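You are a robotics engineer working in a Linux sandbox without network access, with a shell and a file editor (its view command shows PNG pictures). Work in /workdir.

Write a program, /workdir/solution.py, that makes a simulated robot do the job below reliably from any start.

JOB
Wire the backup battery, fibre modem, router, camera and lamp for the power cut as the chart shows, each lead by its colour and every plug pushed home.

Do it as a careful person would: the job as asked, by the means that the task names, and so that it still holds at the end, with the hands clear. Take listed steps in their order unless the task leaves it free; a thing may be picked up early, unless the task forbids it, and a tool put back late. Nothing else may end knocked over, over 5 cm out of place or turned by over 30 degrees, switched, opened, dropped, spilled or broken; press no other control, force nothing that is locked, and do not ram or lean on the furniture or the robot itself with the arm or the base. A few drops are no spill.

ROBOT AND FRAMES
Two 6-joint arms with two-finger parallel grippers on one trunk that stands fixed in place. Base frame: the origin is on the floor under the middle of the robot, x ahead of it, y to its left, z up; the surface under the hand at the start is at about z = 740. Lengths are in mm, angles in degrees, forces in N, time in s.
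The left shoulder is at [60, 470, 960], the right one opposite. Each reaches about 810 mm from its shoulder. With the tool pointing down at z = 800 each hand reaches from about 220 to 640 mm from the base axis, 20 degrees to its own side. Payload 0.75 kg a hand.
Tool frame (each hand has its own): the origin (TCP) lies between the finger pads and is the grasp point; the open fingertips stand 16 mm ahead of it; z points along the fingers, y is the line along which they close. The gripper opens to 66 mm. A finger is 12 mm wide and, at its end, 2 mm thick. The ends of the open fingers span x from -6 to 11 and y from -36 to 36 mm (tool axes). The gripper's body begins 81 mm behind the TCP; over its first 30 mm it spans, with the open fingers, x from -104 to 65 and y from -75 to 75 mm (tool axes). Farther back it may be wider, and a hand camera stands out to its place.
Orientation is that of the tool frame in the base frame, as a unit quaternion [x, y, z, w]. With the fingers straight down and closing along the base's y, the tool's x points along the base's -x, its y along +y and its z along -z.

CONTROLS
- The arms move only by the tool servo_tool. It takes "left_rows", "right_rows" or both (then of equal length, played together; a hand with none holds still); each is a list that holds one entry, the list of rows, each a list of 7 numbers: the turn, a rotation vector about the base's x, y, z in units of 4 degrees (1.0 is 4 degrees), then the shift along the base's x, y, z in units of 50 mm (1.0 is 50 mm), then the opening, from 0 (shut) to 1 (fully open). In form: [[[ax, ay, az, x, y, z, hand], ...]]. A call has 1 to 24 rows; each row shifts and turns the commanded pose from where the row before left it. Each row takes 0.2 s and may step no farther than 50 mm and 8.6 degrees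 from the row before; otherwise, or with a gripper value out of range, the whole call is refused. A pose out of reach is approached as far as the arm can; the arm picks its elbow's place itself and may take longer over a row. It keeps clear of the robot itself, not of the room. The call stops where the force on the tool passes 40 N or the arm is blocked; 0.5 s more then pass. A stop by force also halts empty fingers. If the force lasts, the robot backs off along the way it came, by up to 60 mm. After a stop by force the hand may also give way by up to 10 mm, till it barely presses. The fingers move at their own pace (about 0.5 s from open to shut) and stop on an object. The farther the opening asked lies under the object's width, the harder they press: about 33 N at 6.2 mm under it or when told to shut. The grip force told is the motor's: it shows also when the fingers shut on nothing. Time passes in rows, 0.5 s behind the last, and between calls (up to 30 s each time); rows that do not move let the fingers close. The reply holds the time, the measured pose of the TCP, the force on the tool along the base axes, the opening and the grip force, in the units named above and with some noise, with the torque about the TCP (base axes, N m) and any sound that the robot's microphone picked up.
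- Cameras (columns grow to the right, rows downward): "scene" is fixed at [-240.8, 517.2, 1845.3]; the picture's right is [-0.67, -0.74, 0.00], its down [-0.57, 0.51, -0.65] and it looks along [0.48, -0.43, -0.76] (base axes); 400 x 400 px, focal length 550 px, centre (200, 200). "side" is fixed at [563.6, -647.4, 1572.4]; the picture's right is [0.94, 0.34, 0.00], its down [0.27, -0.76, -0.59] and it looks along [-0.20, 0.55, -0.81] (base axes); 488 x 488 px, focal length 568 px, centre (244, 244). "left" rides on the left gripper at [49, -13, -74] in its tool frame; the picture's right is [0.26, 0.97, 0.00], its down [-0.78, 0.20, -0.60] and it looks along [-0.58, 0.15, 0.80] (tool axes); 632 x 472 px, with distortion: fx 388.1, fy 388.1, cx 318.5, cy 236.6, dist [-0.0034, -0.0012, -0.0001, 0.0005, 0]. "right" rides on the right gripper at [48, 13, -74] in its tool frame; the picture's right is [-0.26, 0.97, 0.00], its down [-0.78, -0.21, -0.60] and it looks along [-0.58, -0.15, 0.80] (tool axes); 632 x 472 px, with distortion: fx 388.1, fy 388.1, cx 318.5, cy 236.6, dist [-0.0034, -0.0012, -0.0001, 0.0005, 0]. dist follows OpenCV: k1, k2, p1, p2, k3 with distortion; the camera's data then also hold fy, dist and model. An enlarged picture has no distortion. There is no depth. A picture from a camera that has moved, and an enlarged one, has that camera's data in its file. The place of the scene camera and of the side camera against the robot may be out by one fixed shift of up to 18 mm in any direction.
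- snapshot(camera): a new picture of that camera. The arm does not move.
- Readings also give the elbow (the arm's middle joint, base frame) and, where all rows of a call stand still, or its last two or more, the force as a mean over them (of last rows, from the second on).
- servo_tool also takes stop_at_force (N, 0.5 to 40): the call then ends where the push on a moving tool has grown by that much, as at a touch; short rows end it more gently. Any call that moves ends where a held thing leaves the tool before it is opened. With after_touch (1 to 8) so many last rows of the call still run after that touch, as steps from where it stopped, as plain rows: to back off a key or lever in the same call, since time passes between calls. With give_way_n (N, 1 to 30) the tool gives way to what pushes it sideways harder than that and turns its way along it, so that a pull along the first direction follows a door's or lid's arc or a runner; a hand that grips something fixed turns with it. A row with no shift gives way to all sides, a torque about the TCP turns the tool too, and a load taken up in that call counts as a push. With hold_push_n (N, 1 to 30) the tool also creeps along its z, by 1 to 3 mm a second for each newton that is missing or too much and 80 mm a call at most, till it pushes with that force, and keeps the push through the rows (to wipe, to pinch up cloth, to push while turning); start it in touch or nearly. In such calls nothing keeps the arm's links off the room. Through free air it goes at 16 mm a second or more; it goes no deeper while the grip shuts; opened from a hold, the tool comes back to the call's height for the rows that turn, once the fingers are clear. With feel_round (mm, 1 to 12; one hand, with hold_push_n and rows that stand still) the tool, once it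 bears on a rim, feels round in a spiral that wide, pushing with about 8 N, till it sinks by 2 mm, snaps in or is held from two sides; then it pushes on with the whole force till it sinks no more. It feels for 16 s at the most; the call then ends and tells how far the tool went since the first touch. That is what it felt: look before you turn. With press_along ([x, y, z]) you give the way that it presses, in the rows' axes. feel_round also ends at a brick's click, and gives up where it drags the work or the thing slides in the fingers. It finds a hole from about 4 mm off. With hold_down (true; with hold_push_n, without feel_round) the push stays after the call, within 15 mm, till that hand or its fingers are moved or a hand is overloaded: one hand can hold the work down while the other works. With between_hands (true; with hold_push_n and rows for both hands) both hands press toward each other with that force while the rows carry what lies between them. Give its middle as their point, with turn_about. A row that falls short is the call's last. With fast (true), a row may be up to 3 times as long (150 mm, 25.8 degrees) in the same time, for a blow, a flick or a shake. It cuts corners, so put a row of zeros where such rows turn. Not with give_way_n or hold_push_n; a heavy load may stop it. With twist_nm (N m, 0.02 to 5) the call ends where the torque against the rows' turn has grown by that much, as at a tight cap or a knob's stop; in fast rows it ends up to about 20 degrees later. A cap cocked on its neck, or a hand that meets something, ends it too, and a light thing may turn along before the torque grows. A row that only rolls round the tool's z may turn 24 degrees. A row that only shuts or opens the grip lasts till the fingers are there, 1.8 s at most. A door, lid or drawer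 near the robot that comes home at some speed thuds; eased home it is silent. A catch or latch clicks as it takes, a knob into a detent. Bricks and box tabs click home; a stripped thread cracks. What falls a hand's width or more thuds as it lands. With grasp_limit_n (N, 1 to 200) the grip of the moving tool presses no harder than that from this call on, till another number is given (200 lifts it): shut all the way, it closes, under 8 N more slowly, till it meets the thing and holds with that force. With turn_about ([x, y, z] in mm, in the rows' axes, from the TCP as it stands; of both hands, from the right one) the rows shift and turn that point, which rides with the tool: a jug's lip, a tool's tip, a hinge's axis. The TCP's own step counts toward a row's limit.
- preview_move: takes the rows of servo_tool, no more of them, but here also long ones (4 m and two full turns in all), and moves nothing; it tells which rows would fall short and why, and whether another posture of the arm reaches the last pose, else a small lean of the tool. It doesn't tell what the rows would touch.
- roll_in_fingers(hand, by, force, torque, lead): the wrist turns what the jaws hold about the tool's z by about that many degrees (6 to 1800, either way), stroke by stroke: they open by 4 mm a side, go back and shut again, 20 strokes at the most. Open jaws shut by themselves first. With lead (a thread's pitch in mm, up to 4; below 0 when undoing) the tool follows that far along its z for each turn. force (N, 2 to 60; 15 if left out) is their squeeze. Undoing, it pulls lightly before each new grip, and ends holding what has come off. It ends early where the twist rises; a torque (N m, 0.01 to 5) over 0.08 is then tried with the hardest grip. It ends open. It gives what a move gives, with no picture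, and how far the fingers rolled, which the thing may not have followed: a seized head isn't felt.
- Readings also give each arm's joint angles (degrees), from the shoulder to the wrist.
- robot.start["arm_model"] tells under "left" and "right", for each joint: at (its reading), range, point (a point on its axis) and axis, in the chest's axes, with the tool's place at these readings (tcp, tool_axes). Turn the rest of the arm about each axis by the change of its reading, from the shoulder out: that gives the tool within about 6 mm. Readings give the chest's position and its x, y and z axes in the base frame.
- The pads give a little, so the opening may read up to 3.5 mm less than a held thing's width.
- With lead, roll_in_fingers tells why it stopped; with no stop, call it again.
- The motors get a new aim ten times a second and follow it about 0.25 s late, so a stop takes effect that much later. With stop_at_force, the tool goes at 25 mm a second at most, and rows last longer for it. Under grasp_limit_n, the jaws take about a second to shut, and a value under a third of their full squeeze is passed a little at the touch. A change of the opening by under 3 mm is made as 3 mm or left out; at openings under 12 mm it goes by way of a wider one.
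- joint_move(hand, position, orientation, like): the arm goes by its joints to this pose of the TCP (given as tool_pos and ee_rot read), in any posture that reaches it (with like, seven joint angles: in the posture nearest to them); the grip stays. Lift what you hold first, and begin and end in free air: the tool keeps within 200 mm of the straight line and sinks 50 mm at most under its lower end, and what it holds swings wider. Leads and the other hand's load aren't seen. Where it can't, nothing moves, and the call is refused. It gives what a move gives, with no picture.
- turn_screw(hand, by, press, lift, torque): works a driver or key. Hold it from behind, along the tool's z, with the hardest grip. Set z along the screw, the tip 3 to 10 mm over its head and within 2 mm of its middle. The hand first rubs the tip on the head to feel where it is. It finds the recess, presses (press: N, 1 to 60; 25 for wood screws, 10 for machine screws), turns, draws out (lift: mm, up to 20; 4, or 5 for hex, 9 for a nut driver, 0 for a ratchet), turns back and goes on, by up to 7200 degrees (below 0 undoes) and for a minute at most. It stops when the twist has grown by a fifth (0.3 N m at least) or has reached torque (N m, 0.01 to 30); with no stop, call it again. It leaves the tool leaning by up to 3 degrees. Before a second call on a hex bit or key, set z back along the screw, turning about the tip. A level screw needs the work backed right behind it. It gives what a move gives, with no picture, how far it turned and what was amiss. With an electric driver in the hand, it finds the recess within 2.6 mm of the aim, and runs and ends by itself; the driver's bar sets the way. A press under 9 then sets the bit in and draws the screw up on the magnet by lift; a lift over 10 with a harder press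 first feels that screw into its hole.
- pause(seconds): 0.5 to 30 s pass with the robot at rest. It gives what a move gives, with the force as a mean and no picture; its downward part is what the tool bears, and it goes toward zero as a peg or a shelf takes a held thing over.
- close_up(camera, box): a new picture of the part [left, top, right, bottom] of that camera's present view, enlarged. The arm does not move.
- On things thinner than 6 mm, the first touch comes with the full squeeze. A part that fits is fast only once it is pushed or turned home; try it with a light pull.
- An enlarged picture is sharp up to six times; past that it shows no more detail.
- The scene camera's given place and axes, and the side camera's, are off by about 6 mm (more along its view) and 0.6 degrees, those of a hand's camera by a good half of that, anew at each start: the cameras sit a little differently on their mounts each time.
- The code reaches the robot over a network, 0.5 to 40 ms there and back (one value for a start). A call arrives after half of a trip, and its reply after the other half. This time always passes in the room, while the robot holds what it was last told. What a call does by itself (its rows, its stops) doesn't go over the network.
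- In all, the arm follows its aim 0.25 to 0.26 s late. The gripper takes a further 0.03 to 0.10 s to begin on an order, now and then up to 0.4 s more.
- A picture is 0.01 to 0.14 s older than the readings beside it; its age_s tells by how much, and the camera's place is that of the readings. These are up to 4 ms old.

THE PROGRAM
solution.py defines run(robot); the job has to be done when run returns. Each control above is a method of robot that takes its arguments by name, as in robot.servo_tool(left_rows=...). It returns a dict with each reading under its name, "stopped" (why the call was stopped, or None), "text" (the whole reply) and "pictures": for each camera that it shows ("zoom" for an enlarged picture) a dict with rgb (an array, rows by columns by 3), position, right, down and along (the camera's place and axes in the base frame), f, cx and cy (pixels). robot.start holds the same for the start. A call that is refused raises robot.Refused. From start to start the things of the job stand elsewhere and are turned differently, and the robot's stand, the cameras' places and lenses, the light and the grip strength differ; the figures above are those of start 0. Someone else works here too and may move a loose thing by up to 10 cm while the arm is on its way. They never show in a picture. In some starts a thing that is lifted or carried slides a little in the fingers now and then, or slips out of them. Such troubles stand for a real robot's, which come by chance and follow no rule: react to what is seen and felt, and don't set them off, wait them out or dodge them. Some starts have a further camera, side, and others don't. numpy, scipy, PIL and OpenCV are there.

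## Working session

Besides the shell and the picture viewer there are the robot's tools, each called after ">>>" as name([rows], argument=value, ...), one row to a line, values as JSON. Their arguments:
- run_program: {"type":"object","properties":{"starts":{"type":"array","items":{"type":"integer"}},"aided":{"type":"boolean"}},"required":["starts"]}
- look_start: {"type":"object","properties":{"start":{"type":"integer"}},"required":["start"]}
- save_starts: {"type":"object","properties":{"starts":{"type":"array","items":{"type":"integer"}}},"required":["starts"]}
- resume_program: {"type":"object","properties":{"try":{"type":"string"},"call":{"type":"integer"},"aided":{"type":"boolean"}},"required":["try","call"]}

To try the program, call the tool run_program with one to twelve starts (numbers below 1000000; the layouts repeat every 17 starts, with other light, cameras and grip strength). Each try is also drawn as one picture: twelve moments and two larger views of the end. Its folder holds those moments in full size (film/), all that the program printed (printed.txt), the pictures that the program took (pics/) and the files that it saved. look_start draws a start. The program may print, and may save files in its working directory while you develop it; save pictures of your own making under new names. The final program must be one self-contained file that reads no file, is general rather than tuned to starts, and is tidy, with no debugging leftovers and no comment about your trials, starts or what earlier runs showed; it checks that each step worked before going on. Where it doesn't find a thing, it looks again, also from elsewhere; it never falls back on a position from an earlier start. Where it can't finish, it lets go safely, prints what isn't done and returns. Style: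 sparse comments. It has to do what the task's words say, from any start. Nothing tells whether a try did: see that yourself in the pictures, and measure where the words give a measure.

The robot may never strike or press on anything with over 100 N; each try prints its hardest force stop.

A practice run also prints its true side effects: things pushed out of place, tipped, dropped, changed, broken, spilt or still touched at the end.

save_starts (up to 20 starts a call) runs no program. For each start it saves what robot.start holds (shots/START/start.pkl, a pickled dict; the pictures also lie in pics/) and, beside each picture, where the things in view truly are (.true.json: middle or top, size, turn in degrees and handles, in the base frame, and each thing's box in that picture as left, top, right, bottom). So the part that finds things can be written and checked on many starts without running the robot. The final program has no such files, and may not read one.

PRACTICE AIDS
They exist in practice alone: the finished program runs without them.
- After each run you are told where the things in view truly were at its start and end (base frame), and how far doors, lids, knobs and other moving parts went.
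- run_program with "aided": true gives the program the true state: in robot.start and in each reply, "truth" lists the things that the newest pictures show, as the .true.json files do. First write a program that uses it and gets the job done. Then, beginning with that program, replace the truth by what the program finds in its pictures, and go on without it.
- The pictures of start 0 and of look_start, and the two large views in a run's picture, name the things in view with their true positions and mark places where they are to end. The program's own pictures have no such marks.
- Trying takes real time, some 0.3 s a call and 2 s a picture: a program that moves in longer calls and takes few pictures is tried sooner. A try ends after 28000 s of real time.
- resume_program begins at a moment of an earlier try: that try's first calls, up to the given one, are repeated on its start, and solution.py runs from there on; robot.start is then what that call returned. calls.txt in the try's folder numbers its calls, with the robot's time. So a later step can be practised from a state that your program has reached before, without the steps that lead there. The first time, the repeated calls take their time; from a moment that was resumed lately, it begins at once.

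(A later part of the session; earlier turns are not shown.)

>>> run_program(starts=[24,25,26,27,28,29,30,31,32,33,35,37])

```text
start 24: the program ran to its end; ended at 1444 s after 917 calls; force stops 0; side effects: none; picture: runs/021_start24/film.png
truly, at the start (base frame, mm): yellow lead middle [419.0, 41.0, 743.0]; yellow plug middle [415.0, 225.0, 746.0], turned 1.0 degrees; yellow plug middle [422.0, -144.0, 746.0], turned -179.0 degrees; white lead middle [334.0, -65.0, 745.0]; white plug middle [383.0, 131.0, 745.0], turned -16.0 degrees; white plug middle [285.0, -258.0, 744.0], turned 167.0 degrees; black lead middle [347.0, 25.0, 745.0]; black plug middle [333.0, 227.0, 746.0], turned 4.0 degrees; black plug middle [361.0, -178.0, 746.0], turned -176.0 degrees; green lead middle [335.0, -205.0, 743.0]; green plug middle [312.0, 16.0, 745.0], turned -6.0 degrees; green plug middle [327.0, -423.0, 744.0], turned 165.0 degrees; red lead middle [377.0, -74.0, 743.0]; red plug middle [322.0, 167.0, 746.0], turned 8.0 degrees; red plug middle [427.0, -318.0, 746.0], turned -167.0 degrees; blue lead middle [266.0, -74.0, 743.0]
truly, at the end (base frame, mm): yellow lead middle [386.0, 229.0, 760.0]; yellow plug middle [479.0, 298.0, 780.0], turned -90.0 degrees; yellow plug middle [479.0, 161.0, 780.0], turned -89.0 degrees; white lead middle [380.0, -195.0, 760.0]; white plug middle [477.0, -108.0, 780.0], turned -90.0 degrees; white plug middle [477.0, -283.0, 780.0], turned -91.0 degrees; black lead middle [399.0, 40.0, 774.0]; black plug middle [477.0, 115.0, 779.0], turned -90.0 degrees; black plug middle [477.0, -62.0, 780.0], turned -90.0 degrees; green lead middle [372.0, -264.0, 759.0]; green plug middle [477.0, -154.0, 780.0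], turned -90.0 degrees; green plug middle [476.0, -378.0, 780.0], turned -91.0 degrees; red lead middle [365.0, 121.0, 757.0]; red plug middle [478.0, 252.0, 780.0], turned -90.0 degrees; red plug middle [478.0, -16.0, 780.0], turned -90.0 degrees; blue lead middle [360.0, -84.0, 759.0]

start 25: the program ran to its end; ended at 1565 s after 1022 calls; force stops 1, the hardest at 40 N; side effects: none; picture: runs/021_start25/film.png
truly, at the start (base frame, mm): yellow lead middle [427.0, 127.0, 743.0]; yellow plug middle [428.0, 312.0, 746.0], turned -1.0 degrees; yellow plug middle [424.0, -58.0, 746.0], turned 179.0 degrees; white lead middle [403.0, -219.0, 744.0]; white plug middle [394.0, -17.0, 745.0], turned 1.0 degrees; white plug middle [415.0, -419.0, 744.0], turned -176.0 degrees; black lead middle [367.0, -3.0, 744.0]; black plug middle [324.0, 195.0, 746.0], turned 6.0 degrees; black plug middle [418.0, -199.0, 746.0], turned -169.0 degrees; green lead middle [295.0, -200.0, 743.0]; green plug middle [317.0, 25.0, 745.0], turned -6.0 degrees; green plug middle [273.0, -424.0, 744.0], turned 174.0 degrees; red lead middle [337.0, -40.0, 743.0]; red plug middle [380.0, 204.0, 746.0], turned -8.0 degrees; red plug middle [304.0, -286.0, 746.0], turned 170.0 degrees; blue lead middle [262.0, 33.0, 743.0]
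truly, at the end (base frame, mm): yellow lead middle [385.0, 223.0, 765.0]; yellow plug middle [479.0, 298.0, 780.0], turned -88.0 degrees; yellow plug middle [479.0, 161.0, 780.0], turned -90.0 degrees; white lead middle [380.0, -194.0, 759.0]; white plug middle [477.0, -108.0, 780.0], turned -90.0 degrees; white plug middle [476.0, -283.0, 780.0], turned -91.0 degrees; black lead middle [392.0, 4.0, 763.0]; black plug middle [478.0, 115.0, 780.0], turned -89.0 degrees; black plug middle [478.0, -62.0, 780.0], turned -92.0 degrees; green lead middle [372.0, -265.0, 759.0]; green plug middle [477.0, -154.0, 780.0], turned -90.0 degrees; green plug middle [477.0, -378.0, 780.0], turned -90.0 degrees; red lead middle [366.0, 125.0, 759.0]; red plug middle [477.0, 253.0, 780.0], turned -92.0 degrees; red plug middle [478.0, -16.0, 780.0], turned -91.0 degrees; blue lead middle [221.0, -229.0, 21.0]

start 26: the program ran to its end; ended at 1662 s after 1059 calls; force stops 0; side effects: none; picture: runs/021_start26/film.png
truly, at the start (base frame, mm): yellow lead middle [480.0, 76.0, 744.0]; yellow plug middle [443.0, 257.0, 746.0], turned 8.0 degrees; yellow plug middle [518.0, -105.0, 746.0], turned -169.0 degrees; white lead middle [424.0, -137.0, 743.0]; white plug middle [422.0, 65.0, 745.0], turned 0.0 degrees; white plug middle [424.0, -336.0, 744.0], turned -180.0 degrees; black lead middle [490.0, 30.0, 743.0]; black plug middle [503.0, 231.0, 746.0], turned 1.0 degrees; black plug middle [468.0, -171.0, 746.0], turned -175.0 degrees; green lead middle [357.0, -31.0, 743.0]; green plug middle [357.0, 195.0, 745.0], turned -2.0 degrees; green plug middle [364.0, -255.0, 744.0], turned -179.0 degrees; red lead middle [356.0, 118.0, 743.0];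 red plug middle [299.0, 359.0, 746.0], turned 11.0 degrees; red plug middle [406.0, -125.0, 746.0], turned -174.0 degrees; blue lead middle [309.0, -120.0, 743.0]
truly, at the end (base frame, mm): yellow lead middle [436.0, 280.0, 762.0]; yellow plug middle [529.0, 348.0, 780.0], turned -90.0 degrees; yellow plug middle [529.0, 211.0, 780.0], turned -90.0 degrees; white lead middle [430.0, -144.0, 759.0]; white plug middle [527.0, -58.0, 780.0], turned -91.0 degrees; white plug middle [527.0, -233.0, 780.0], turned -90.0 degrees; black lead middle [429.0, 68.0, 760.0]; black plug middle [528.0, 165.0, 780.0], turned -90.0 degrees; black plug middle [527.0, -12.0, 779.0], turned -88.0 degrees; green lead middle [427.0, -233.0, 759.0]; green plug middle [527.0, -104.0, 780.0], turned -90.0 degrees; green plug middle [526.0, -327.0, 780.0], turned -92.0 degrees; red lead middle [414.0, 169.0, 759.0]; red plug middle [527.0, 302.0, 780.0], turned -90.0 degrees; red plug middle [527.0, 34.0, 780.0], turned -90.0 degrees; blue lead middle [410.0, -30.0, 760.0]

start 27: the program ran to its end; ended at 1767 s after 1117 calls; force stops 0; side effects: none; picture: runs/021_start27/film.png
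truly, at the start (base frame, mm): yellow lead middle [472.0, 30.0, 743.0]; yellow plug middle [459.0, 215.0, 746.0], turned 4.0 degrees; yellow plug middle [482.0, -154.0, 746.0], turned -176.0 degrees; white lead middle [501.0, -273.0, 743.0]; white plug middle [507.0, -71.0, 745.0], turned -2.0 degrees; white plug middle [493.0, -473.0, 744.0], turned 178.0 degrees; black lead middle [426.0, -143.0, 743.0]; black plug middle [429.0, 61.0, 746.0], turned -2.0 degrees; black plug middle [420.0, -346.0, 746.0], turned 179.0 degrees; green lead middle [401.0, -245.0, 743.0]; green plug middle [390.0, -19.0, 745.0], turned 0.0 degrees; green plug middle [423.0, -469.0, 744.0], turned -172.0 degrees; red lead middle [366.0, -53.0, 743.0]; red plug middle [403.0, 193.0, 746.0], turned -9.0 degrees; red plug middle [326.0, -298.0, 746.0], turned 171.0 degrees; blue lead middle [330.0, -96.0, 743.0]
truly, at the end (base frame, mm): yellow lead middle [447.0, 96.0, 765.0]; yellow plug middle [529.0, 197.0, 780.0], turned -88.0 degrees; yellow plug middle [529.0, 60.0, 780.0], turned -88.0 degrees; white lead middle [430.0, -297.0, 760.0]; white plug middle [527.0, -208.0, 780.0], turned -91.0 degrees; white plug middle [527.0, -383.0, 779.0], turned -90.0 degrees; black lead middle [439.0, -58.0, 758.0]; black plug middle [523.0, 15.0, 781.0], turned -90.0 degrees; black plug middle [528.0, -162.0, 780.0], turned -90.0 degrees; green lead middle [422.0, -363.0, 758.0]; green plug middle [527.0, -254.0, 780.0], turned -90.0 degrees; green plug middle [527.0, -478.0, 779.0], turned -91.0 degrees; red lead middle [415.0, 19.0, 758.0]; red plug middle [527.0, 152.0, 780.0], turned -90.0 degrees; red plug middle [527.0, -116.0, 779.0], turned -90.0 degrees; blue lead middle [410.0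, -187.0, 758.0]

start 28: the program ran to its end; ended at 2251 s after 1282 calls; force stops 2, the hardest at 40 N; side effects: none; picture: runs/021_start28/film.png
truly, at the start (base frame, mm): yellow lead middle [390.0, -30.0, 744.0]; yellow plug middle [392.0, 154.0, 746.0], turned -5.0 degrees; yellow plug middle [425.0, -210.0, 747.0], turned -160.0 degrees; white lead middle [403.0, -324.0, 743.0]; white plug middle [407.0, -122.0, 745.0], turned 1.0 degrees; white plug middle [396.0, -523.0, 744.0], turned 179.0 degrees; black lead middle [309.0, -91.0, 746.0]; black plug middle [345.0, 105.0, 746.0], turned -19.0 degrees; black plug middle [329.0, -291.0, 746.0], turned -168.0 degrees; green lead middle [305.0, -269.0, 743.0]; green plug middle [349.0, -47.0, 745.0], turned -14.0 degrees; green plug middle [267.0, -490.0, 744.0], turned 173.0 degrees; red lead middle [306.0, -36.0, 743.0]; red plug middle [261.0, 209.0, 746.0], turned 11.0 degrees; red plug middle [362.0, -278.0, 746.0], turned -169.0 degrees; blue lead middle [293.0, -126.0, 744.0]
truly, at the end (base frame, mm): yellow lead middle [337.0, 128.0, 760.0]; yellow plug middle [429.0, 198.0, 780.0], turned -91.0 degrees; yellow plug middle [429.0, 61.0, 780.0], turned -89.0 degrees; white lead middle [330.0, -296.0, 760.0]; white plug middle [427.0, -208.0, 780.0], turned -90.0 degrees; white plug middle [427.0, -383.0, 780.0], turned -90.0 degrees; black lead middle [339.0, -81.0, 811.0]; black plug middle [428.0, 15.0, 780.0], turned 89.0 degrees; black plug middle [427.0, -162.0, 780.0], turned -90.0 degrees; green lead middle [266.0, -336.0, 750.0]; green plug middle [427.0, -254.0, 780.0], turned -91.0 degrees; green plug middle [261.0, -519.0, 744.0], turned -153.0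 degrees; red lead middle [336.0, 47.0, 765.0]; red plug middle [427.0, 152.0, 780.0], turned -89.0 degrees; red plug middle [427.0, -116.0, 780.0], turned -89.0 degrees; blue lead middle [309.0, -186.0, 758.0]

start 29: the program ran to its end; ended at 2879 s after 1900 calls; force stops 16, the hardest at 41 N; side effects: wj blue lead a is still touched; picture: runs/021_start29/film.png
truly, at the start (base frame, mm): yellow lead middle [490.0, 189.0, 743.0]; yellow plug middle [474.0, 373.0, 746.0], turned 5.0 degrees; yellow plug middle [504.0, 4.0, 746.0], turned -175.0 degrees; white lead middle [473.0, -22.0, 743.0]; white plug middle [445.0, 178.0, 745.0], turned 9.0 degrees; white plug middle [498.0, -220.0, 744.0], turned -172.0 degrees; black lead middle [439.0, 67.0, 747.0]; black plug middle [495.0, 262.0, 746.0], turned -15.0 degrees; black plug middle [382.0, -127.0, 746.0], turned 169.0 degrees; green lead middle [461.0, -105.0, 743.0]; green plug middle [443.0, 120.0, 745.0], turned 10.0 degrees; green plug middle [471.0, -329.0, 744.0], turned -176.0 degrees; red lead middle [436.0, 95.0, 745.0]; red plug middle [382.0, 337.0, 746.0], turned 11.0 degrees; red plug middle [475.0, -149.0, 746.0], turned 176.0 degrees; blue lead middle [302.0, -75.0, 743.0]
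truly, at the end (base frame, mm): yellow lead middle [437.0, 279.0, 760.0]; yellow plug middle [529.0, 348.0, 780.0], turned -90.0 degrees; yellow plug middle [529.0, 211.0, 780.0], turned -89.0 degrees; white lead middle [464.0, -94.0, 772.0]; white plug middle [527.0, -58.0, 780.0], turned -91.0 degrees; white plug middle [527.0, -231.0, 780.0], turned -96.0 degrees; black lead middle [399.0, 62.0, 753.0]; black plug middle [528.0, 165.0, 780.0], turned 87.0 degrees; black plug middle [404.0, -117.0, 746.0], turned -157.0 degrees; green lead middle [425.0, -205.0, 759.0]; green plug middle [527.0, -104.0, 779.0], turned -90.0 degrees; green plug middle [527.0, -327.0, 779.0], turned -94.0 degrees; red lead middle [456.0, 133.0, 759.0]; red plug middle [527.0, 302.0, 781.0], turned -91.0 degrees; red plug middle [527.0, 34.0, 780.0], turned 91.0 degrees; blue lead middle [405.0, -48.0, 761.0]

start 30: the program ran to its end; ended at 2820 s after 1900 calls; force stops 13, the hardest at 42 N; side effects: wj red lead b is still touched; picture: runs/021_start30/film.png
truly, at the start (base frame, mm): yellow lead middle [444.0, -15.0, 743.0]; yellow plug middle [452.0, 169.0, 746.0], turned -5.0 degrees; yellow plug middle [456.0, -199.0, 746.0], turned -171.0 degrees; white lead middle [441.0, -231.0, 743.0]; white plug middle [467.0, -31.0, 745.0], turned -10.0 degrees; white plug middle [423.0, -430.0, 744.0], turned 177.0 degrees; black lead middle [396.0, -130.0, 743.0]; black plug middle [340.0, 65.0, 746.0], turned 16.0 degrees; black plug middle [449.0, -327.0, 746.0], turned -165.0 degrees; green lead middle [330.0, -331.0, 743.0]; green plug middle [338.0, -105.0, 745.0], turned -2.0 degrees; green plug middle [321.0, -555.0, 744.0], turned -178.0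 degrees; red lead middle [264.0, -85.0, 743.0]; red plug middle [238.0, 163.0, 746.0], turned 4.0 degrees; red plug middle [291.0, -332.0, 746.0], turned -174.0 degrees; blue lead middle [295.0, -199.0, 743.0]
truly, at the end (base frame, mm): yellow lead middle [387.0, 130.0, 761.0]; yellow plug middle [479.0, 198.0, 780.0], turned -91.0 degrees; yellow plug middle [479.0, 61.0, 780.0], turned -89.0 degrees; white lead middle [386.0, -316.0, 760.0]; white plug middle [477.0, -209.0, 780.0], turned -88.0 degrees; white plug middle [477.0, -382.0, 780.0], turned -92.0 degrees; black lead middle [387.0, -102.0, 767.0]; black plug middle [477.0, 15.0, 780.0], turned -90.0 degrees; black plug middle [477.0, -162.0, 779.0], turned -90.0 degrees; green lead middle [379.0, -342.0, 766.0]; green plug middle [477.0, -254.0, 780.0], turned -90.0 degrees; green plug middle [476.0, -477.0, 779.0], turned -94.0 degrees; red lead middle [359.0, 23.0, 759.0]; red plug middle [478.0, 152.0, 780.0], turned -90.0 degrees; red plug middle [465.0, -117.0, 779.0], turned -94.0 degrees; blue lead middle [313.0, -257.0, 756.0]

start 31: the program ran to its end; ended at 1505 s after 979 calls; force stops 2, the hardest at 48 N; side effects: none; picture: runs/021_start31/film.png
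truly, at the start (base frame, mm): yellow lead middle [433.0, 83.0, 743.0]; yellow plug middle [439.0, 268.0, 746.0], turned -2.0 degrees; yellow plug middle [424.0, -102.0, 746.0], turned 178.0 degrees; white lead middle [422.0, -236.0, 743.0]; white plug middle [385.0, -37.0, 745.0], turned 14.0 degrees; white plug middle [453.0, -433.0, 744.0], turned -171.0 degrees; black lead middle [321.0, 35.0, 744.0]; black plug middle [336.0, 238.0, 746.0], turned -4.0 degrees; black plug middle [305.0, -167.0, 746.0], turned 177.0 degrees; green lead middle [396.0, -48.0, 743.0]; green plug middle [450.0, 172.0, 745.0], turned -13.0 degrees; green plug middle [337.0, -264.0, 744.0], turned 165.0 degrees; red lead middle [323.0, 80.0, 743.0]; red plug middle [303.0, 328.0, 746.0], turned 4.0 degrees; red plug middle [341.0, -168.0, 746.0], turned -176.0 degrees; blue lead middle [269.0, -196.0, 743.0]
truly, at the end (base frame, mm): yellow lead middle [386.0, 230.0, 760.0]; yellow plug middle [479.0, 298.0, 780.0], turned -90.0 degrees; yellow plug middle [479.0, 161.0, 780.0], turned -89.0 degrees; white lead middle [380.0, -198.0, 759.0]; white plug middle [477.0, -108.0, 780.0], turned -89.0 degrees; white plug middle [477.0, -283.0, 779.0], turned -90.0 degrees; black lead middle [378.0, 25.0, 759.0]; black plug middle [477.0, 115.0, 779.0], turned -91.0 degrees; black plug middle [477.0, -62.0, 780.0], turned -90.0 degrees; green lead middle [382.0, -290.0, 760.0]; green plug middle [477.0, -154.0, 780.0], turned -89.0 degrees; green plug middle [477.0, -377.0, 780.0], turned -95.0 degrees; red lead middle [366.0, 121.0, 756.0]; red plug middle [477.0, 252.0, 780.0], turned -89.0 degrees; red plug middle [478.0, -16.0, 780.0], turned -91.0 degrees; blue lead middle [360.0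, -86.0, 758.0]

start 32: the program ran to its end; ended at 1490 s after 938 calls; force stops 0; side effects: none; picture: runs/021_start32/film.png
truly, at the start (base frame, mm): yellow lead middle [399.0, 75.0, 743.0]; yellow plug middle [377.0, 259.0, 746.0], turned 5.0 degrees; yellow plug middle [435.0, -106.0, 746.0], turned -164.0 degrees; white lead middle [445.0, -214.0, 743.0]; white plug middle [448.0, -12.0, 745.0], turned -1.0 degrees; white plug middle [440.0, -414.0, 744.0], turned 179.0 degrees; black lead middle [359.0, 9.0, 744.0]; black plug middle [338.0, 211.0, 746.0], turned 2.0 degrees; black plug middle [367.0, -193.0, 746.0], turned 175.0 degrees; green lead middle [345.0, -96.0, 744.0]; green plug middle [325.0, 129.0, 745.0], turned 5.0 degrees; green plug middle [367.0, -319.0, 744.0], turned -173.0 degrees; red lead middle [340.0, -85.0, 743.0]; red plug middle [375.0, 159.0, 746.0], turned 0.0 degrees; red plug middle [300.0, -329.0, 746.0], turned -180.0 degrees; blue lead middle [237.0, -146.0, 743.0]
truly, at the end (base frame, mm): yellow lead middle [385.0, 175.0, 763.0]; yellow plug middle [479.0, 248.0, 780.0], turned -89.0 degrees; yellow plug middle [479.0, 111.0, 780.0], turned -90.0 degrees; white lead middle [380.0, -244.0, 759.0]; white plug middle [477.0, -158.0, 779.0], turned -91.0 degrees; white plug middle [476.0, -333.0, 779.0], turned -91.0 degrees; black lead middle [379.0, -23.0, 760.0]; black plug middle [477.0, 65.0, 780.0], turned -90.0 degrees; black plug middle [477.0, -112.0, 779.0], turned -89.0 degrees; green lead middle [372.0, -317.0, 758.0]; green plug middle [477.0, -204.0, 779.0], turned -89.0 degrees; green plug middle [477.0, -428.0, 780.0], turned -90.0 degrees; red lead middle [365.0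, 71.0, 758.0]; red plug middle [477.0, 202.0, 779.0], turned -85.0 degrees; red plug middle [478.0, -66.0, 780.0], turned -91.0 degrees; blue lead middle [359.0, -136.0, 759.0]

start 33: the program ran to its end; ended at 1731 s after 1100 calls; force stops 1, the hardest at 41 N; side effects: none; picture: runs/021_start33/film.png
truly, at the start (base frame, mm): yellow lead middle [495.0, 21.0, 743.0]; yellow plug middle [487.0, 206.0, 746.0], turned 1.0 degrees; yellow plug middle [503.0, -164.0, 746.0], turned -177.0 degrees; white lead middle [465.0, -277.0, 744.0]; white plug middle [518.0, -83.0, 746.0], turned -23.0 degrees; white plug middle [426.0, -473.0, 744.0], turned 170.0 degrees; black lead middle [478.0, -93.0, 745.0]; black plug middle [532.0, 102.0, 746.0], turned -9.0 degrees; black plug middle [417.0, -286.0, 746.0], turned 169.0 degrees; green lead middle [367.0, -266.0, 743.0]; green plug middle [379.0, -40.0, 745.0], turned -3.0 degrees; green plug middle [352.0, -490.0, 744.0], turned 177.0 degrees; red lead middle [460.0, -84.0, 743.0]; red plug middle [457.0, 164.0, 746.0], turned 0.0 degrees; red plug middle [465.0, -332.0, 746.0], turned -172.0 degrees; blue lead middle [346.0, -124.0, 743.0]
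truly, at the end (base frame, mm): yellow lead middle [437.0, 165.0, 768.0]; yellow plug middle [529.0, 248.0, 780.0], turned -90.0 degrees; yellow plug middle [528.0, 110.0, 780.0], turned -87.0 degrees; white lead middle [430.0, -246.0, 760.0]; white plug middle [527.0, -158.0, 780.0], turned -91.0 degrees; white plug middle [527.0, -333.0, 780.0], turned -90.0 degrees; black lead middle [428.0, -24.0, 763.0]; black plug middle [527.0, 65.0, 779.0], turned 89.0 degrees; black plug middle [527.0, -112.0, 780.0], turned 90.0 degrees; green lead middle [422.0, -318.0, 759.0]; green plug middle [527.0, -204.0, 780.0], turned -90.0 degrees; green plug middle [527.0, -428.0, 780.0], turned -90.0 degrees; red lead middle [415.0, 70.0, 759.0]; red plug middle [528.0, 202.0, 780.0], turned -90.0 degrees; red plug middle [528.0, -66.0, 780.0], turned -90.0 degrees; blue lead middle [409.0, -137.0, 759.0]

start 35: the program ran to its end; ended at 2501 s after 1577 calls; force stops 7, the hardest at 43 N; side effects: none; picture: runs/021_start35/film.png
truly, at the start (base frame, mm): yellow lead middle [426.0, 21.0, 743.0]; yellow plug middle [397.0, 203.0, 746.0], turned 9.0 degrees; yellow plug middle [454.0, -162.0, 746.0], turned -171.0 degrees; white lead middle [375.0, -182.0, 743.0]; white plug middle [379.0, 20.0, 745.0], turned -1.0 degrees; white plug middle [370.0, -382.0, 744.0], turned 179.0 degrees; black lead middle [333.0, -37.0, 743.0]; black plug middle [308.0, 165.0, 746.0], turned 7.0 degrees; black plug middle [355.0, -239.0, 746.0], turned -173.0 degrees; green lead middle [325.0, -175.0, 743.0]; green plug middle [341.0, 50.0, 745.0], turned -8.0 degrees; green plug middle [319.0, -399.0, 744.0], turned 179.0 degrees; red lead middle [381.0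, 77.0, 743.0]; red plug middle [349.0, 323.0, 746.0], turned 7.0 degrees; red plug middle [411.0, -170.0, 746.0], turned -173.0 degrees; blue lead middle [288.0, 14.0, 743.0]
truly, at the end (base frame, mm): yellow lead middle [388.0, 226.0, 764.0]; yellow plug middle [479.0, 161.0, 779.0], turned -90.0 degrees; yellow plug middle [478.0, 297.0, 780.0], turned -88.0 degrees; white lead middle [380.0, -197.0, 759.0]; white plug middle [477.0, -108.0, 780.0], turned -91.0 degrees; white plug middle [477.0, -283.0, 780.0], turned -91.0 degrees; black lead middle [429.0, 84.0, 770.0]; black plug middle [476.0, 115.0, 780.0], turned -89.0 degrees; black plug middle [477.0, -62.0, 780.0], turned -92.0 degrees; green lead middle [372.0, -269.0, 759.0]; green plug middle [477.0, -154.0, 780.0], turned -89.0 degrees; green plug middle [476.0, -378.0, 779.0], turned -91.0 degrees; red lead middle [368.0, 124.0, 758.0]; red plug middle [478.0, 252.0, 780.0], turned -90.0 degrees; red plug middle [476.0, -16.0, 779.0], turned -91.0 degrees; blue lead middle [359.0, -86.0, 760.0]

start 37: the program ran to its end; ended at 3175 s after 1900 calls; force stops 2, the hardest at 40 N; side effects: none; picture: runs/021_start37/film.png
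truly, at the start (base frame, mm): yellow lead middle [515.0, 51.0, 743.0]; yellow plug middle [509.0, 236.0, 746.0], turned 2.0 degrees; yellow plug middle [518.0, -134.0, 746.0], turned 179.0 degrees; white lead middle [427.0, -144.0, 743.0]; white plug middle [443.0, 58.0, 745.0], turned -5.0 degrees; white plug middle [409.0, -343.0, 744.0], turned 175.0 degrees; black lead middle [493.0, -72.0, 743.0]; black plug middle [503.0, 131.0, 746.0], turned -5.0 degrees; black plug middle [467.0, -273.0, 746.0], turned 168.0 degrees; green lead middle [438.0, -229.0, 743.0]; green plug middle [466.0, -5.0, 745.0], turned -5.0 degrees; green plug middle [389.0, -448.0, 744.0], turned 164.0 degrees; red lead middle [406.0, -10.0, 743.0]; red plug middle [417.0, 238.0, 746.0], turned -3.0 degrees; red plug middle [394.0, -259.0, 746.0], turned 177.0 degrees; blue lead middle [296.0, -68.0, 743.0]
truly, at the end (base frame, mm): yellow lead middle [437.0, 188.0, 764.0]; yellow plug middle [529.0, 248.0, 780.0], turned -91.0 degrees; yellow plug middle [529.0, 111.0, 780.0], turned -92.0 degrees; white lead middle [440.0, -211.0, 763.0]; white plug middle [527.0, -157.0, 779.0], turned -94.0 degrees; white plug middle [526.0, -331.0, 780.0], turned -99.0 degrees; black lead middle [416.0, -39.0, 754.0]; black plug middle [527.0, 65.0, 780.0], turned -90.0 degrees; black plug middle [405.0, -132.0, 756.0], turned 173.0 degrees; green lead middle [422.0, -316.0, 758.0]; green plug middle [527.0, -204.0, 780.0], turned -90.0 degrees; green plug middle [526.0, -428.0, 779.0], turned -92.0 degrees; red lead middle [416.0, 68.0, 756.0]; red plug middle [527.0, 202.0, 780.0], turned -90.0 degrees; red plug middle [528.0, -66.0, 780.0], turned -90.0 degrees; blue lead middle [409.0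, -136.0, 759.0]
```

```bash
cd /workdir && python3 sm.py 021 | cut -c1-170 | head -170
```

```text
== 021_start24 yyrrbbwwwggBB t2747 calls 917 gaps -1.3..1.1
   442 BAC whi c9 r 12,35,0;6 i74 p55 g16.0 h77 roll-6 s0.3 F12 x-11.0 h93 roll6 s0.2 F12 x-10.5 !! 507 the white plug does not go in
    None:BACKUPUSBA
== 021_start25 yywwbbrrggB t3117 calls 1022 gaps -1.8..1.0
   148 ROU yel c4 l 12,25,0;6 i81 p79 g13.0 h99 s0.4* F18 x-1.7 RESYNC
   206 BAC whi c2 r 12,25,0;6 i81 p79 g15.9 h100 s1.3 s0.9* F20 x-0.2 RESYNC
   280 CAM whi c5 r 12,25,0;6 i77 p81 g12.0 h92 s0.2* F9 x-1.1 RESYNC
   725 CAM blu c10 r 12,25,-10;6 i79 p77 g13.0 !! 740 the right arm was held up: stopped in row 13 (right hand):
    heard: thud, thud heard: thud RESYNC !! 763 no loose plug can be taken
    !! 778 no loose plug can be taken
    !! 793 no loose plug can be taken
    None:ROUTERLAN None:CAMERALAN !! 841 no loose plug can be taken
    !! 856 no loose plug can be taken
    !! 871 no loose plug can be taken
    !! 886 no loose plug can be taken
    !! 901 no loose plug can be taken
    !! 916 no loose plug can be taken
    !! 931 no loose plug can be taken
    !! 946 no loose plug can be taken
    !! 961 no loose plug can be taken
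    !! 976 no loose plug can be taken
    !! 991 no loose plug can be taken
    RESYNC !! 1006 no loose plug can be taken
    !! 1021 no loose plug can be taken
   not done: the blue plug for ROUTER LAN
   not done: the blue plug for CAMERA LAN
== 021_start26 yybbbwwggggrrBBB t2925 calls 1059 gaps -0.8..1.3
   206 BAC bla c18 r 12,30,20;6 i61 p59 g10.1 h94 s0.9 !! 237 the right arm was held up: stopped in row 4 (right hand): 
    None:BACKUP12V
   381 BAC whi c4 r 12,30,0;6 i85 p75 g15.8 h100 s1.0 s0.7* F18 x-4.3 held-up F0 x-2.0
   514 LAM gre c3 r 12,25,0;6 i83 p76 g12.0 h80 s0.7 F12 x-8.0 h83 s0.3 F12 x-8.1 !! 575 the green plug does not go in
    None:LAMP5V
   677 LAM gre c8 r 16,20,0;6 i84 p56 g11.8 h71 roll-5 !! 693 the green plug has slipped
   907 CAM blu c5 r 12,35,0;6 i89 !! 909 the blue plug is not where it was
== 021_start27 wwyybbbbbggrrrBB t3051 calls 1117 gaps -0.9..1.8
   290 ROU yel c22 l 12,25,0;6 i82 p64 g12.8 h97 s0.4* F12 x-1.1 RESYNC
   357 BAC bla c10 r 16,25,0;3 i33 p50 g10.5 h96 s1.1 s0.7* F20 x0.4 RESYNC
   430 ROU bla c23 l 18,-10,-30;6 RELAY i63 p65 g9.8
   467 ROU bla c10 l 12,40,0;6 i60 p51 g10.3 h7 !! 483 the black plug has slipped
    RESYNC RESYNC !! 518 the black plug is no longer where it was
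   537 ROU bla c12 l 16,35,0;6 i83 p44 g10.7 h17 !! 553 the black plug has slipped
   870 BAC red c17 r 42,30,0,0,0,6 RELAY i90 p74 g2.5
   907 BAC red c2 r 12,25,0;6 i86 p78 g10.7 h100 s1.2 s1.1 s0.3* F9 x-2.5 RESYNC
== 021_start28 yywwwwgbgrrrBBb t3790 calls 1282 gaps -1.2..0.1
   215 BAC whi c33 r 12,30,-20;6 i79 p71 g0.0 !! 226 the fingers did not shut on the white plug alone
    !! 247 there is no room to take the white plug
   266 BAC whi c36 r 16,25,-20;6 i80 p61 g16.2 h45 s0.6 F28 x-5.2 held-up F0 x-5.6 h50 s0.5 F26 x-5.8 held-up F0 x-4.8 !! 347 the white plug does not go in
    None:BACKUPUSBA
   505 BAC gre c2 r 12,25,0;6 i83 !! 507 the green plug is not where it was
   588 BAC gre c6 r 16,30,0;6 i83 p71 g15.8 h99 s0.7* F20 x-0.8 RESYNC
   729 BAC red c9 l 12,10,0;6 RELAY i70 p47 g10.5
   890 ROU blu c6 r 16,25,0;6 i66 p37 g12.8 h55 s0.9 s0.3* F12 x-1.6 RESYNC !! 951 no loose plug can be taken
    RESYNC
   971 ROU bla c2 r 12,25,0;6 i90 p87 g10.5 h100 s0.1* F12 x1.8 RESYNC !! 1027 no loose plug can be taken
    !! 1042 no loose plug can be taken
    !! 1057 no loose plug can be taken
    None:LAMP5V !! 1101 no loose plug can be taken
    !! 1116 no loose plug can be taken
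    !! 1131 no loose plug can be taken
    !! 1146 no loose plug can be taken
    !! 1161 no loose plug can be taken
    !! 1176 no loose plug can be taken
    !! 1191 no loose plug can be taken
    !! 1206 no loose plug can be taken
    !! 1221 no loose plug can be taken
    !! 1236 no loose plug can be taken
    !! 1251 no loose plug can be taken
    !! 1266 no loose plug can be taken
    !! 1281 no loose plug can be taken
   not done: the green plug for LAMP 5V
== 021_start29 yyggwwrrrrbBBBBBBBBBB t4751 calls 1901 gaps -1.1..1.2
   150 ROU yel c2 l 12,25,0;6 i72 p32 g12.9 h99 s0.6* F24 x-2.3 RESYNC
   215 LAM gre c4 r 12,25,0;6 i93 p44 g12.0 h87 s0.9* F14 x-1.7 RESYNC
   534 BAC red c46 r 16,45,20;3 i77 p39 g10.5 h80 s0.8 F18 x-6.6 held-up F0 x-6.5 h75 s1.3 s0.4 F24 x-6.7 held-up F0 x-7.6 !! 612 the red plug does not go in
    None:BACKUP9V RESYNC !! 648 the left arm was held up: out of reach
    RESYNC RESYNC RESYNC
   669 BAC red c25 l 12,35,0;3 i62 p28 g10.5 h77 s0.6 F18 x-7.9 held-up F0 x-7.7 h80 s0.8 F18 x-7.6 held-up F0 x-7.4 !! 736 the red plug does not go in
    None:BACKUP9V RESYNC
   771 BAC red c12 l 9,40,0;6 i95 p88 g10.8 h36 s0.7 F12 x-9.2 h95 s0.8* F18 x0.1
   851 ROU bla c41 l 12,35,0;6 i62 p63 g10.8 h100 s0.1* F12 x0.8 RESYNC
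   980 ROU blu c10 l 12,20,0;6 i79 p48 g10.8 h66 s1.0 s0.6 F20 x-9.5 held-up F0 x-9.4 h70 s0.6 F18 x-9.9 held-up F0 x-9.5 !! 1054 the blue plug does not go in
    None:ROUTERLAN RESYNC
   1092 ROU blu c4 l 16,25,0;6 i85 p33 g10.8 h55 s0.1 F22 x-11.2 held-up F0 x-11.4 h57 roll-5 s0.4 F18 x-11.6 held-up F0 x-11.2 !! 1163 the blue plug does not go in
    None:ROUTERLAN RESYNC
   1200 ROU blu c9 l 9,30,0;6 i81 p56 g10.8 h69 s0.5 F18 x-7.2 held-up F0 x-8.7 h72 s0.4 F22 x-7.4 held-up F0 x-8.4 !! 1271 the blue plug does not go in
    None:ROUTERLAN RESYNC
   1313 ROU blu c14 l 12,35,0;6 i79 p42 g11.1 h56 s0.8 F28 x-12.2 held-up F0 x-10.8 h74 s0.6 F24 x-11.0 held-up F0 x-11.6 !! 1387 the blue plug does not go in
    None:ROUTERLAN RESYNC
   1424 ROU blu c19 l 16,40,0;6 i85 p34 g10.8 h52 s0.2 F30 x-11.0 held-up F0 x-11.0 h83 s0.2 F24 x-7.7 held-up F0 x-8.1 !! 1502 the blue plug does not go in
    None:ROUTERLAN
   1539 ROU blu c24 l 9,45,0;6 i87 p43 g10.8 h60 s0.2 F18 x-8.7 held-up F0 x-8.7 h73 s1.0 s0.4 F18 x-8.8 held-up F0 x-9.5 !! 1616 the blue plug does not go in
    None:ROUTERLAN RESYNC
   1648 ROU blu c28 l 12,25,0;6 i56 p39 g10.8 h62 roll5 s1.0 s0.4 F26 x-9.5 held-up F0 x-10.2 h66 roll-5 s0.4 F20 x-9.8 held-up F0 x-10.4 !! 1727 the blue plug does not g
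    None:ROUTERLAN
   1759 ROU blu c30 l 16,15,0;6 i55 p48 g10.8 h59 s0.3 F22 x-11.2 held-up F0 x-11.8 h61 s0.5 F22 x-11.3 held-up F0 x-11.6 !! 1829 the blue plug does not go in
    None:ROUTERLAN
   Traceback (most recent call last):
   File "solution.py", line 1558, in run
   File "solution.py", line 1440, in run
   File "solution.py", line 1414, in wire
   File "solution.py", line 1396, in next_plug
   File "solution.py", line 1334, in plug_in
   File "solution.py", line 1317, in push_home
   File "solution.py", line 1311, in press
   File "solution.py", line 257, in send
   File "solution.py", line 1467, in call
   if self.calls > CALL_CAP: raise RuntimeError('call cap')
   RuntimeError: call cap
== 021_start30 yywbbwwwgggBBBBBBBBBrr t4842 calls 1901 gaps -1.4..1.0
   86 FIB yel c7 l 12,25,-10;6 i85 p79 g13.0 h74 roll-5 s0.8 F26 x-8.8 held-up F0 x-9.3 h99 roll4 s0.6* F18 x-0.2
   236 CAM whi c18 r 12,20,10;6 i89 p67 g12.5 h77 roll-6 s1.3 s0.3 F26 x-3.4 held-up F0 x-3.6 h83 !! 295 the white plug has slipped
    None:CAMERA5V
   404 ROU bla c8 l 16,25,0;3 i62 p59 g10.5 h91 s0.7* F14 x-3.4 held-up F0 x1.4
   531 CAM whi c11 r 16,25,0;6 i84 p79 g12.0 h92 s0.7 F12 x-6.8 h91 s1.0 s0.8 F12 x-6.7 !! 595 the white plug does not go in
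    None:CAMERA5V
   689 BAC gre c16 r 16,25,0;3 i89 p83 g16.0 h15 !! 712 the green plug has slipped
   934 ROU blu c2 r 12,25,0;6 i56 p49 g10.8 h53 roll-11 s0.3 F24 x-11.7 held-up F0 x-11.8 h46 s1.4 s0.1 F26 x-11.2 held-up F0 x-11.2 !! 1015 the blue plug does not go in
    None:ROUTERLAN
   1052 ROU blu c7 r 16,20,0;6 i57 p50 g10.8 h62 roll-12 s1.0 s0.5 F12 x-13.0 h62 s0.2 F12 x-13.2 !! 1116 the blue plug does not go in
    None:ROUTERLAN RESYNC RESYNC
   1154 ROU blu c12 r 9,30,0;6 i91 p32 g10.8 h28 s2.2 s1.2 s0.3 F22 x-11.8 held-up F0 x-12.2 h28 s0.4 F22 x-11.8 held-up F0 x-11.7 !! 1241 the blue plug does not go in
    None:ROUTERLAN RESYNC
   1273 ROU blu c14 r 12,35,0;6 i57 p61 g10.8 h48 s0.9 F20 x-8.7 held-up F0 x-9.5 h47 s0.3 F20 x-8.7 held-up F0 x-9.0 !! 1341 the blue plug does not go in
    None:ROUTERLAN
   1374 ROU blu c19 r 16,40,0;6 i56 p37 g11.0 h38 s0.4 F24 x-10.4 held-up F0 x-10.9 h64 s0.9 F24 x-9.4 held-up F0 x-9.1 !! 1447 the blue plug does not go in
    None:ROUTERLAN
   1480 ROU blu c23 r 9,45,0;6 i56 p26 g10.8 h61 s0.6 F24 x-9.4 held-up F0 x-9.7 h63 s0.9 F22 x-9.1 held-up F0 x-10.6 !! 1552 the blue plug does not go in
    None:ROUTERLAN
   1585 ROU blu c28 r 12,25,0;6 i56 p48 g10.8 h47 roll-6 s0.7 F28 x-10.8 held-up F0 x-10.9 h56 s0.9 F24 x-10.8 held-up F0 x-11.3 !! 1659 the blue plug does not go in
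    None:ROUTERLAN
   1691 ROU blu c30 r 16,15,0;6 i56 p48 g11.0 h49 s1.0 s0.2 F22 x-10.7 held-up F0 x-11.3 h48 s0.4 F18 x-11.0 held-up F0 x-11.4 !! 1767 the blue plug does not go in
    None:ROUTERLAN
   Traceback (most recent call last):
   File "solution.py", line 1558, in run
   File "solution.py", line 1440, in run
   File "solution.py", line 1414, in wire
   File "solution.py", line 1396, in next_plug
   File "solution.py", line 1334, in plug_in
   File "solution.py", line 1293, in approach
   File "solution.py", line 302, in glide
   File "solution.py", line 295, in nudge
   File "solution.py", line 257, in send
   File "solution.py", line 1467, in call
   if self.calls > CALL_CAP: raise RuntimeError('call cap')
   RuntimeError: call cap
== 021_start31 yywwgggrrrbbBB t2773 calls 979 gaps -1.3..1.3
   270 BAC whi c6 r 16,25,0;6 i83 p66 g15.8 h100 s0.3* F14 x-0.7 RESYNC
   327 LAM gre c8 r 12,20,0;6 i84 p79 g11.8 h77 roll-5 !! 351 the right arm was held up: stopped in row 2 (right hand): 
    None:LAMP5V
   464 LAM gre c12 r 16,25,0;6 i93 p93 g11.9 h67 roll5 s0.2 F30 x-2.1 held-up F0 x-2.4 h59 roll-6 s0.6* F14 x0.1
   615 BAC red c15 r 16,35,10;6 i91 p84 g0.0 !! 625 the fingers did not shut on the red plug alone
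== 021_start32 wwyybbyggrrBBBB t2618 calls 938 gaps -0.8..1.0
   281 ROU yel c43 l 12,20,-20;3 i59 !! 283 the yellow plug is not where it was
   552 LAM gre c23 r 12,20,-10;6 i92 p83 g12.2 h77 roll6 s0.7 F12 x-7.7 h74 s0.2* F20 x-1.3
   755 CAM blu c11 r 12,40,-10;6 i92 !! 762 the right arm was held up: out of reach
    RESYNC RESYNC
   782 CAM blu c13 r 16,35,-10;6 i89 !! 790 the right arm was held up: out of reach
    RESYNC
== 021_start33 yybbbrrwwwwwwggBB t2926 calls 1100 gaps -1.8..1.8
   275 ROU bla c32 l 9,25,0;3 i38 p43 g11.0 !! 287 the left arm was held up: stopped in row 6 (left hand): th
    held-up
   503 BAC whi c3 r 12,25,0;6 i100 p75 g16.0 !! 514 the right arm was held up: stopped in row 6 (right hand): 
    RESYNC
   534 CAM whi c3 r 12,25,0;6 i87 p82 g12.0 h76 s0.5* F20 x0.1 RESYNC
   606 BAC whi c39 r 9,35,0;3 i38 !! 609 the white plug is not where it was
    RESYNC RESYNC
   635 BAC whi c47 r 9,30,10;3 i40 !! 637 the white plug is not where it was
    RESYNC !! 663 the white plug is no longer where it was
    None:LAMP5V None:CAMERALAN None:BACKUPUSBB None:BACKUPUSBA None:ROUTERLAN !! 732 the white plug is no longer where it was
   757 BAC whi c55 r 12,40,10;3 i42 !! 760 the white plug is not where it was
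```

```bash
cd /workdir && python3 sm.py 021_start33 021_start35 021_start37 | grep -v "no loose plug\|File " | cut -c1-170 | tail -n +14 | head -70
```

```text
   910 BAC gre c11 r 16,20,0;6 i84 p80 g15.8 h84 s0.2* F16 x-0.3 RESYNC
== 021_start35 yyyyrrywwwybbggyBByyyyyyyyyy t4084 calls 1577 gaps -1.4..1.2
   86 FIB yel c2 l 12,25,0;6 i77 p66 g12.9 h99 s0.4 F12 x-12.8 h100 s0.2 F40 x0.1 OUT6.1 p71 g12.9 F32 x-3.5 held-up F0 x-3.7 !! 188 the left arm was held up: stopped in 
   208 ROU yel c2 l 12,25,0;6 i81 p75 g12.9 !! 222 the left arm was held up: stopped in row 8 (left hand): th
    RESYNC
   255 FIB yel c6 l 16,30,0;6 i51 p30 g16.0 !! 265 the fingers did not shut on the yellow plug alone
   287 ROU yel c6 l 16,30,0;6 i81 !! 289 the yellow plug is not where it was
   434 FIB yel c10 l 9,35,0;6 i44 p32 g16.3 !! 444 the fingers did not shut on the yellow plug alone
   463 CAM whi c2 r 12,25,0;6 i80 p78 g11.9 h76 roll-11 !! 484 the white plug has slipped
   635 FIB yel c16 l 16,20,0;6 i81 p28 g16.7 !! 645 the fingers did not shut on the yellow plug alone
   677 BAC bla c18 r 16,25,0;3 i35 p49 g10.5 h100 s0.8* F18 x1.1 RESYNC RESYNC
   800 LAM gre c6 r 12,20,0;6 i85 p74 g11.9 h88 s0.1 F12 x-7.2 h82 s0.6* F16 x-2.4
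   884 BAC gre c2 r 12,25,0;6 i83 p71 g15.6 h99 s0.2* F24 x-5.1 held-up F0 x-1.4
   947 FIB yel c17 l 12,40,0;6 i60 !! 949 the yellow plug is not where it was
   1092 FIB yel c29 l 9,25,0;6 i56 !! 1094 the yellow plug is not where it was
   1117 ROU yel c16 l 9,35,0;6 i60 !! 1120 the yellow plug is not where it was
   1145 FIB yel c29 l 12,30,0;6 i51 p38 g13.3 !! 1157 the left arm was held up: stopped in row 8 (left hand): t
   1189 FIB yel c38 l 16,15,0;3 i55 p40 g3.4 !! 1199 the fingers did not shut on the yellow plug alone
   1227 FIB yel c50 l 12,45,0;3 i47 p56 g12.9 !! 1240 the left arm was held up: stopped in row 7 (left hand): t
   1267 FIB yel c36 l 9,35,0;6 i78 p59 g14.3 !! 1279 the left arm was held up: stopped in row 4 (left hand): t
   1299 FIB yel c12 l 30,10,0,0.3,0,6 RELAY i64 p63 g5.4 !! 1319 the left arm was held up: stopped in row 4 (left hand): t
    RESYNC
   1337 FIB yel c42 l 16,20,0;6 i76 p47 g12.9 h99 s0.4* F22 x-1.6 RESYNC
   1403 ROU yel c25 l 16,20,0;6 i83 p70 g12.9 h97 roll4 s1.1 s0.5 F12 x-13.0 h97 s0.1 F12 x-13.9 !! 1467 the yellow plug does not go in
    None:ROUTERWAN
== 021_start37 yyggwwbbbbbrrbrrBBbbbbbbbbbbbbbb t4445 calls 1901 gaps -0.9..1.2
   469 ROU bla c18 l 5,-10,-15;6 RELAY i57 p59 g10.4
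   506 ROU bla c6 l 12,20,0;6 i63 p64 g10.4 h100 s0.0* F22 x-4.0 held-up F0 x1.2
   579 BAC bla c8 r 12,25,0;3 i41 p39 g10.7 h10 !! 595 the black plug has slipped
    !! 628 the black plug is no longer where it was
    !! 653 the black plug is no longer where it was
   681 BAC bla c16 r 12,40,0;6 i35 p32 g0.0 !! 694 the fingers did not shut on the black plug alone
    None:CAMERA5V None:CAMERALAN None:BACKUP12V None:BACKUP9V None:ROUTERLAN None:FIBRE9V !! 771 the black plug is no longer where it was
    !! 801 the black plug is no longer where it was
    RESYNC RESYNC
   833 BAC bla c35 r 12,25,0;6 i38 p32 g0.0 !! 843 the fingers did not shut on the black plug alone
    None:CAMERA5V None:CAMERALAN RESYNC None:BACKUP12V None:BACKUP9V None:ROUTERLAN None:FIBRE9V
   914 FIB red c36 l 16,25,0;3 i77 p74 g10.4 h38 s0.1 F7 x11.1 None:FIBRE9V RESYNC
   976 BAC red c6 r 12,25,0;6 i89 p79 g10.7 h93 s0.5 F26 x-7.2 held-up F0 x-3.1 h100 !! 1027 the red plug has slipped
    None:BACKUP9V RESYNC RESYNC
   1072 BAC bla c42 r 16,20,0;6 i49 p31 g0.0 !! 1082 the fingers did not shut on the black plug alone
    RESYNC
   1101 FIB red c11 l 12,40,0;6 i65 p54 g10.7 h21 s0.5 F22 x-5.4 held-up F0 x-5.6 h34 s0.6* F28 x1.1 RESYNC
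   1199 BAC red c38 r 9,30,-10;6 i87 p85 g10.4 h96 s1.2 s0.5* F18 x0.9 RESYNC
   1330 ROU blu c13 l 12,30,-10;6 i83 p83 g12.9 h96 s0.3* F12 x-0.2 RESYNC
   1397 BAC bla c26 r 18,10,0;3 RELAY i18 p28 g10.4 RESYNC
   1436 BAC bla c15 r 30,10,0,0.3,0,6 RELAY i65 !! 1438 the black plug is not where it was
   1457 BAC bla c25 r 42,-10,0,0,0,6 RELAY i62 p63 g3.0 RESYNC !! 1507 the black plug is no longer where it was
    RESYNC
   1528 BAC bla c18 r 42,-10,0,0,0,6 RELAY i62 !! 1530 the black plug is not where it was
    RESYNC RESYNC !! 1557 the black plug is no longer where it was
    None:BACKUP12V None:CAMERA5V
   1612 BAC bla c29 r 30,10,0,0.3,0,6 RELAY i62 !! 1614 the black plug is not where it was
   1635 BAC bla c34 r 42,-10,0,0,0,6 RELAY i64 !! 1637 the black plug is not where it was
   1658 BAC bla c42 r 5,10,0;3 RELAY i62 !! 1660 the black plug is not where it was
   1677 BAC bla c50 l 42,30,15,0,0,6 RELAY i57 !! 1679 the black plug is not where it was
    RESYNC
   1708 BAC bla c47 r 16,25,0;6 i33 p25 g2.2 !! 1718 the fingers did not shut on the black plug alone
    None:CAMERA5V RESYNC None:BACKUP12V RESYNC
   1780 BAC bla c61 l 12,30,30,4.3,0,6 RELAY i16 !! 1784 the black plug is not where it was
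    RESYNC
   1804 BAC bla c39 r 18,-10,0;3 RELAY i73 !! 1806 the black plug is not where it was
    RESYNC !! 1833 the black plug is no longer where it was
   1852 BAC bla c73 l 12,30,30,4.3,0,6 RELAY i66 !! 1854 the black plug is not where it was
    RESYNC
   1874 BAC bla c55 r 30,-10,0,0.3,0,6 RELAY i70 !! 1876 the black plug is not where it was
   1894 BAC bla c62 r 5,10,0;3 RELAY i59
   Traceback (most recent call last):
   if self.calls > CALL_CAP: raise RuntimeError('call cap')
   RuntimeError: call cap
```

```bash
cd /workdir && for s in "25 725" "33 275" "33 503" "35 208" "31 327" "26 206"; do set -- $s; echo "== $1"; awk "/^PLAN $2 /{p=1} p{print} /^TROUBLE/{if(p)exit}" runs/021_start$1/dbg.txt | grep -v "fit \|option" | cut -c1-260 | tail -7; done; cat lg.py
```

```text
== 25
   plug at [-247.31 -201.88    8.09] in hand [-7.23 -0.   19.96]
   dangle [-278. -202.  170.] -69 20 (0, 0, 0, 0)
   dangle [-278. -202.  426.] -52 45 (0, 0, 30, 0)
   dangle [-278. -202.  561.] -52 60 (30, 0, 30, 0)
   dangle [-220.  112.  561.] -60 60 (0, 0, 70, 20)
  NOTE 740 1193.0 stopped in row 13 (right hand): the force on the tool passed its limit at 40 N (the readings are from after the stop); the commanded pose is now the measured one ['stopped in row 13 (right hand): the force on the tool passed its limit at 40 N
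TROUBLE 740 the right arm was held up: stopped in row 13 (right hand): the force on the tool passed its limit at 40 N (the readings are from after the stop); the commanded pose is now the measured one
== 33
PLAN 275 Socket(device='ROUTER', label='12V', y=0, kind='barrel', colour='black') 32 left (9, 25, 0, 0.7, 0, 3) None
   at grasp [-1.31 -0.59 -1.16] [-0.86 -0.61 -0.63]
   grip 11.0 12
   plug at [-89.88 222.25   6.89] in hand [-2.98  0.   17.09]
  NOTE 287 493.2 stopped in row 6 (left hand): the force on the tool passed its limit at 41 N (the readings are from after the stop); the commanded pose is now the measured one ['stopped in row 6 (left hand): the force on the tool passed its limit at 41 N (the
TROUBLE 287 the left arm was held up: stopped in row 6 (left hand): the force on the tool passed its limit at 41 N (the readings are from after the stop); the commanded pose is now the measured one
== 33
PLAN 503 Socket(device='BACKUP', label='USB A', y=-23, kind='usb-a', colour='white') 3 right (12, 25, 0, 0.7, 0, 6) None
   at grasp [-0.43 -0.18 -0.44] [-0.52  0.65 -0.1 ]
   grip 16.0 17
   plug at [-82.69 128.06   8.34] in hand [-7.58  0.   19.75]
  NOTE 514 816.5 stopped in row 6 (right hand): the held thing left the tool; the commanded pose is now the measured one ['stopped in row 6 (right hand): the held thing left the tool; the commanded pose is now the measured one']
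TROUBLE 514 the right arm was held up: stopped in row 6 (right hand): the held thing left the tool; the commanded pose is now the measured one
== 35
   grip 12.9 14
   plug at [-40.47 138.96   7.57] in hand [-9.04  0.   20.51]
   dangle [-140.  139.  170.] -17 20 (0, 0, 0, 0)
   dangle [-140.  139.  256.] -13 45 (0, 0, 0, 0)
   dangle [-140.  139.  391.] -13 60 (0, 0, 0, 0)
  NOTE 222 397.4 stopped in row 8 (left hand): the force on the tool passed its limit at 40 N (the readings are from after the stop); the commanded pose is now the measured one ['stopped in row 8 (left hand): the force on the tool passed its limit at 40 N (the
TROUBLE 222 the left arm was held up: stopped in row 8 (left hand): the force on the tool passed its limit at 40 N (the readings are from after the stop); the commanded pose is now the measured one
== 31
   dangle [-129. -196.  329.] -60 35 (0, 0, 0, 0)
   dangle [-139. -291.  191.] -60 15 (0, 0, 0, 0)
   held 0.77 [-0.19  0.12  0.33] [-5.82 -1.68 -0.06]
   socket [-0.   -0.13 -0.73] 11.8
CHECKPOINT 348
  NOTE 351 604.3 stopped in row 2 (right hand): the force on the tool passed its limit at 48 N (the readings are from after the stop); the commanded pose is now the measured one ['stopped in row 2 (right hand): the force on the tool passed its limit at 48 N (t
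TROUBLE 351 the right arm was held up: stopped in row 2 (right hand): the force on the tool passed its limit at 48 N (the readings are from after the stop); the commanded pose is now the measured one
== 26
   dangle [-168. -115.  170.] -60 15 (0, 0, 0, 0)
   held 0.94 [ 0.2   0.08 -0.65] [ 0.15  0.36 -1.34]
   socket [ 0.   -0.01  0.06] 10.1
CHECKPOINT 227
   settled 0.9092969410623396 [-1.81  0.5  -0.76] [-0.13  0.38  0.3 ]
  NOTE 237 431.3 stopped in row 4 (right hand): the held thing left the tool; the commanded pose is now the measured one ['stopped in row 4 (right hand): the held thing left the tool; the commanded pose is now the measured one']
TROUBLE 237 the right arm was held up: stopped in row 4 (right hand): the held thing left the tool; the commanded pose is now the measured one
import sys,pickle,numpy as np
np.set_printoptions(precision=1,suppress=True,linewidth=200)
# lg.py run a-b : command vs measured joints
L=pickle.load(open(f'runs/{sys.argv[1]}/log.pkl','rb')); a,b=map(int,sys.argv[2].split('-'))
R={n:(name,kw,r) for n,name,kw,r in L['record']}
for _,n,side,c,q,sag,F,w in L['log']:
    if a<=n<=b:
        name,kw,r=R[n]; rows=len(kw[side+'_rows'][0])
        extra=[l for l in r['text'].split('\n') if not l.startswith(('left_','right_','chest','clock','stops so far'))]
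        print(n,side[0],rows,'q',np.degrees(q).round().astype(int),'c-q',np.degrees(c-q),'sag',np.degrees(sag) if '-s' in sys.argv else '','p',np.round(r[side+'_tool_pos']).astype(int),'F',F.round().astype(int),w,(' '.join(extra))[:int(sys.argv[3]) if len(sys.argv)>3 else 150])
```

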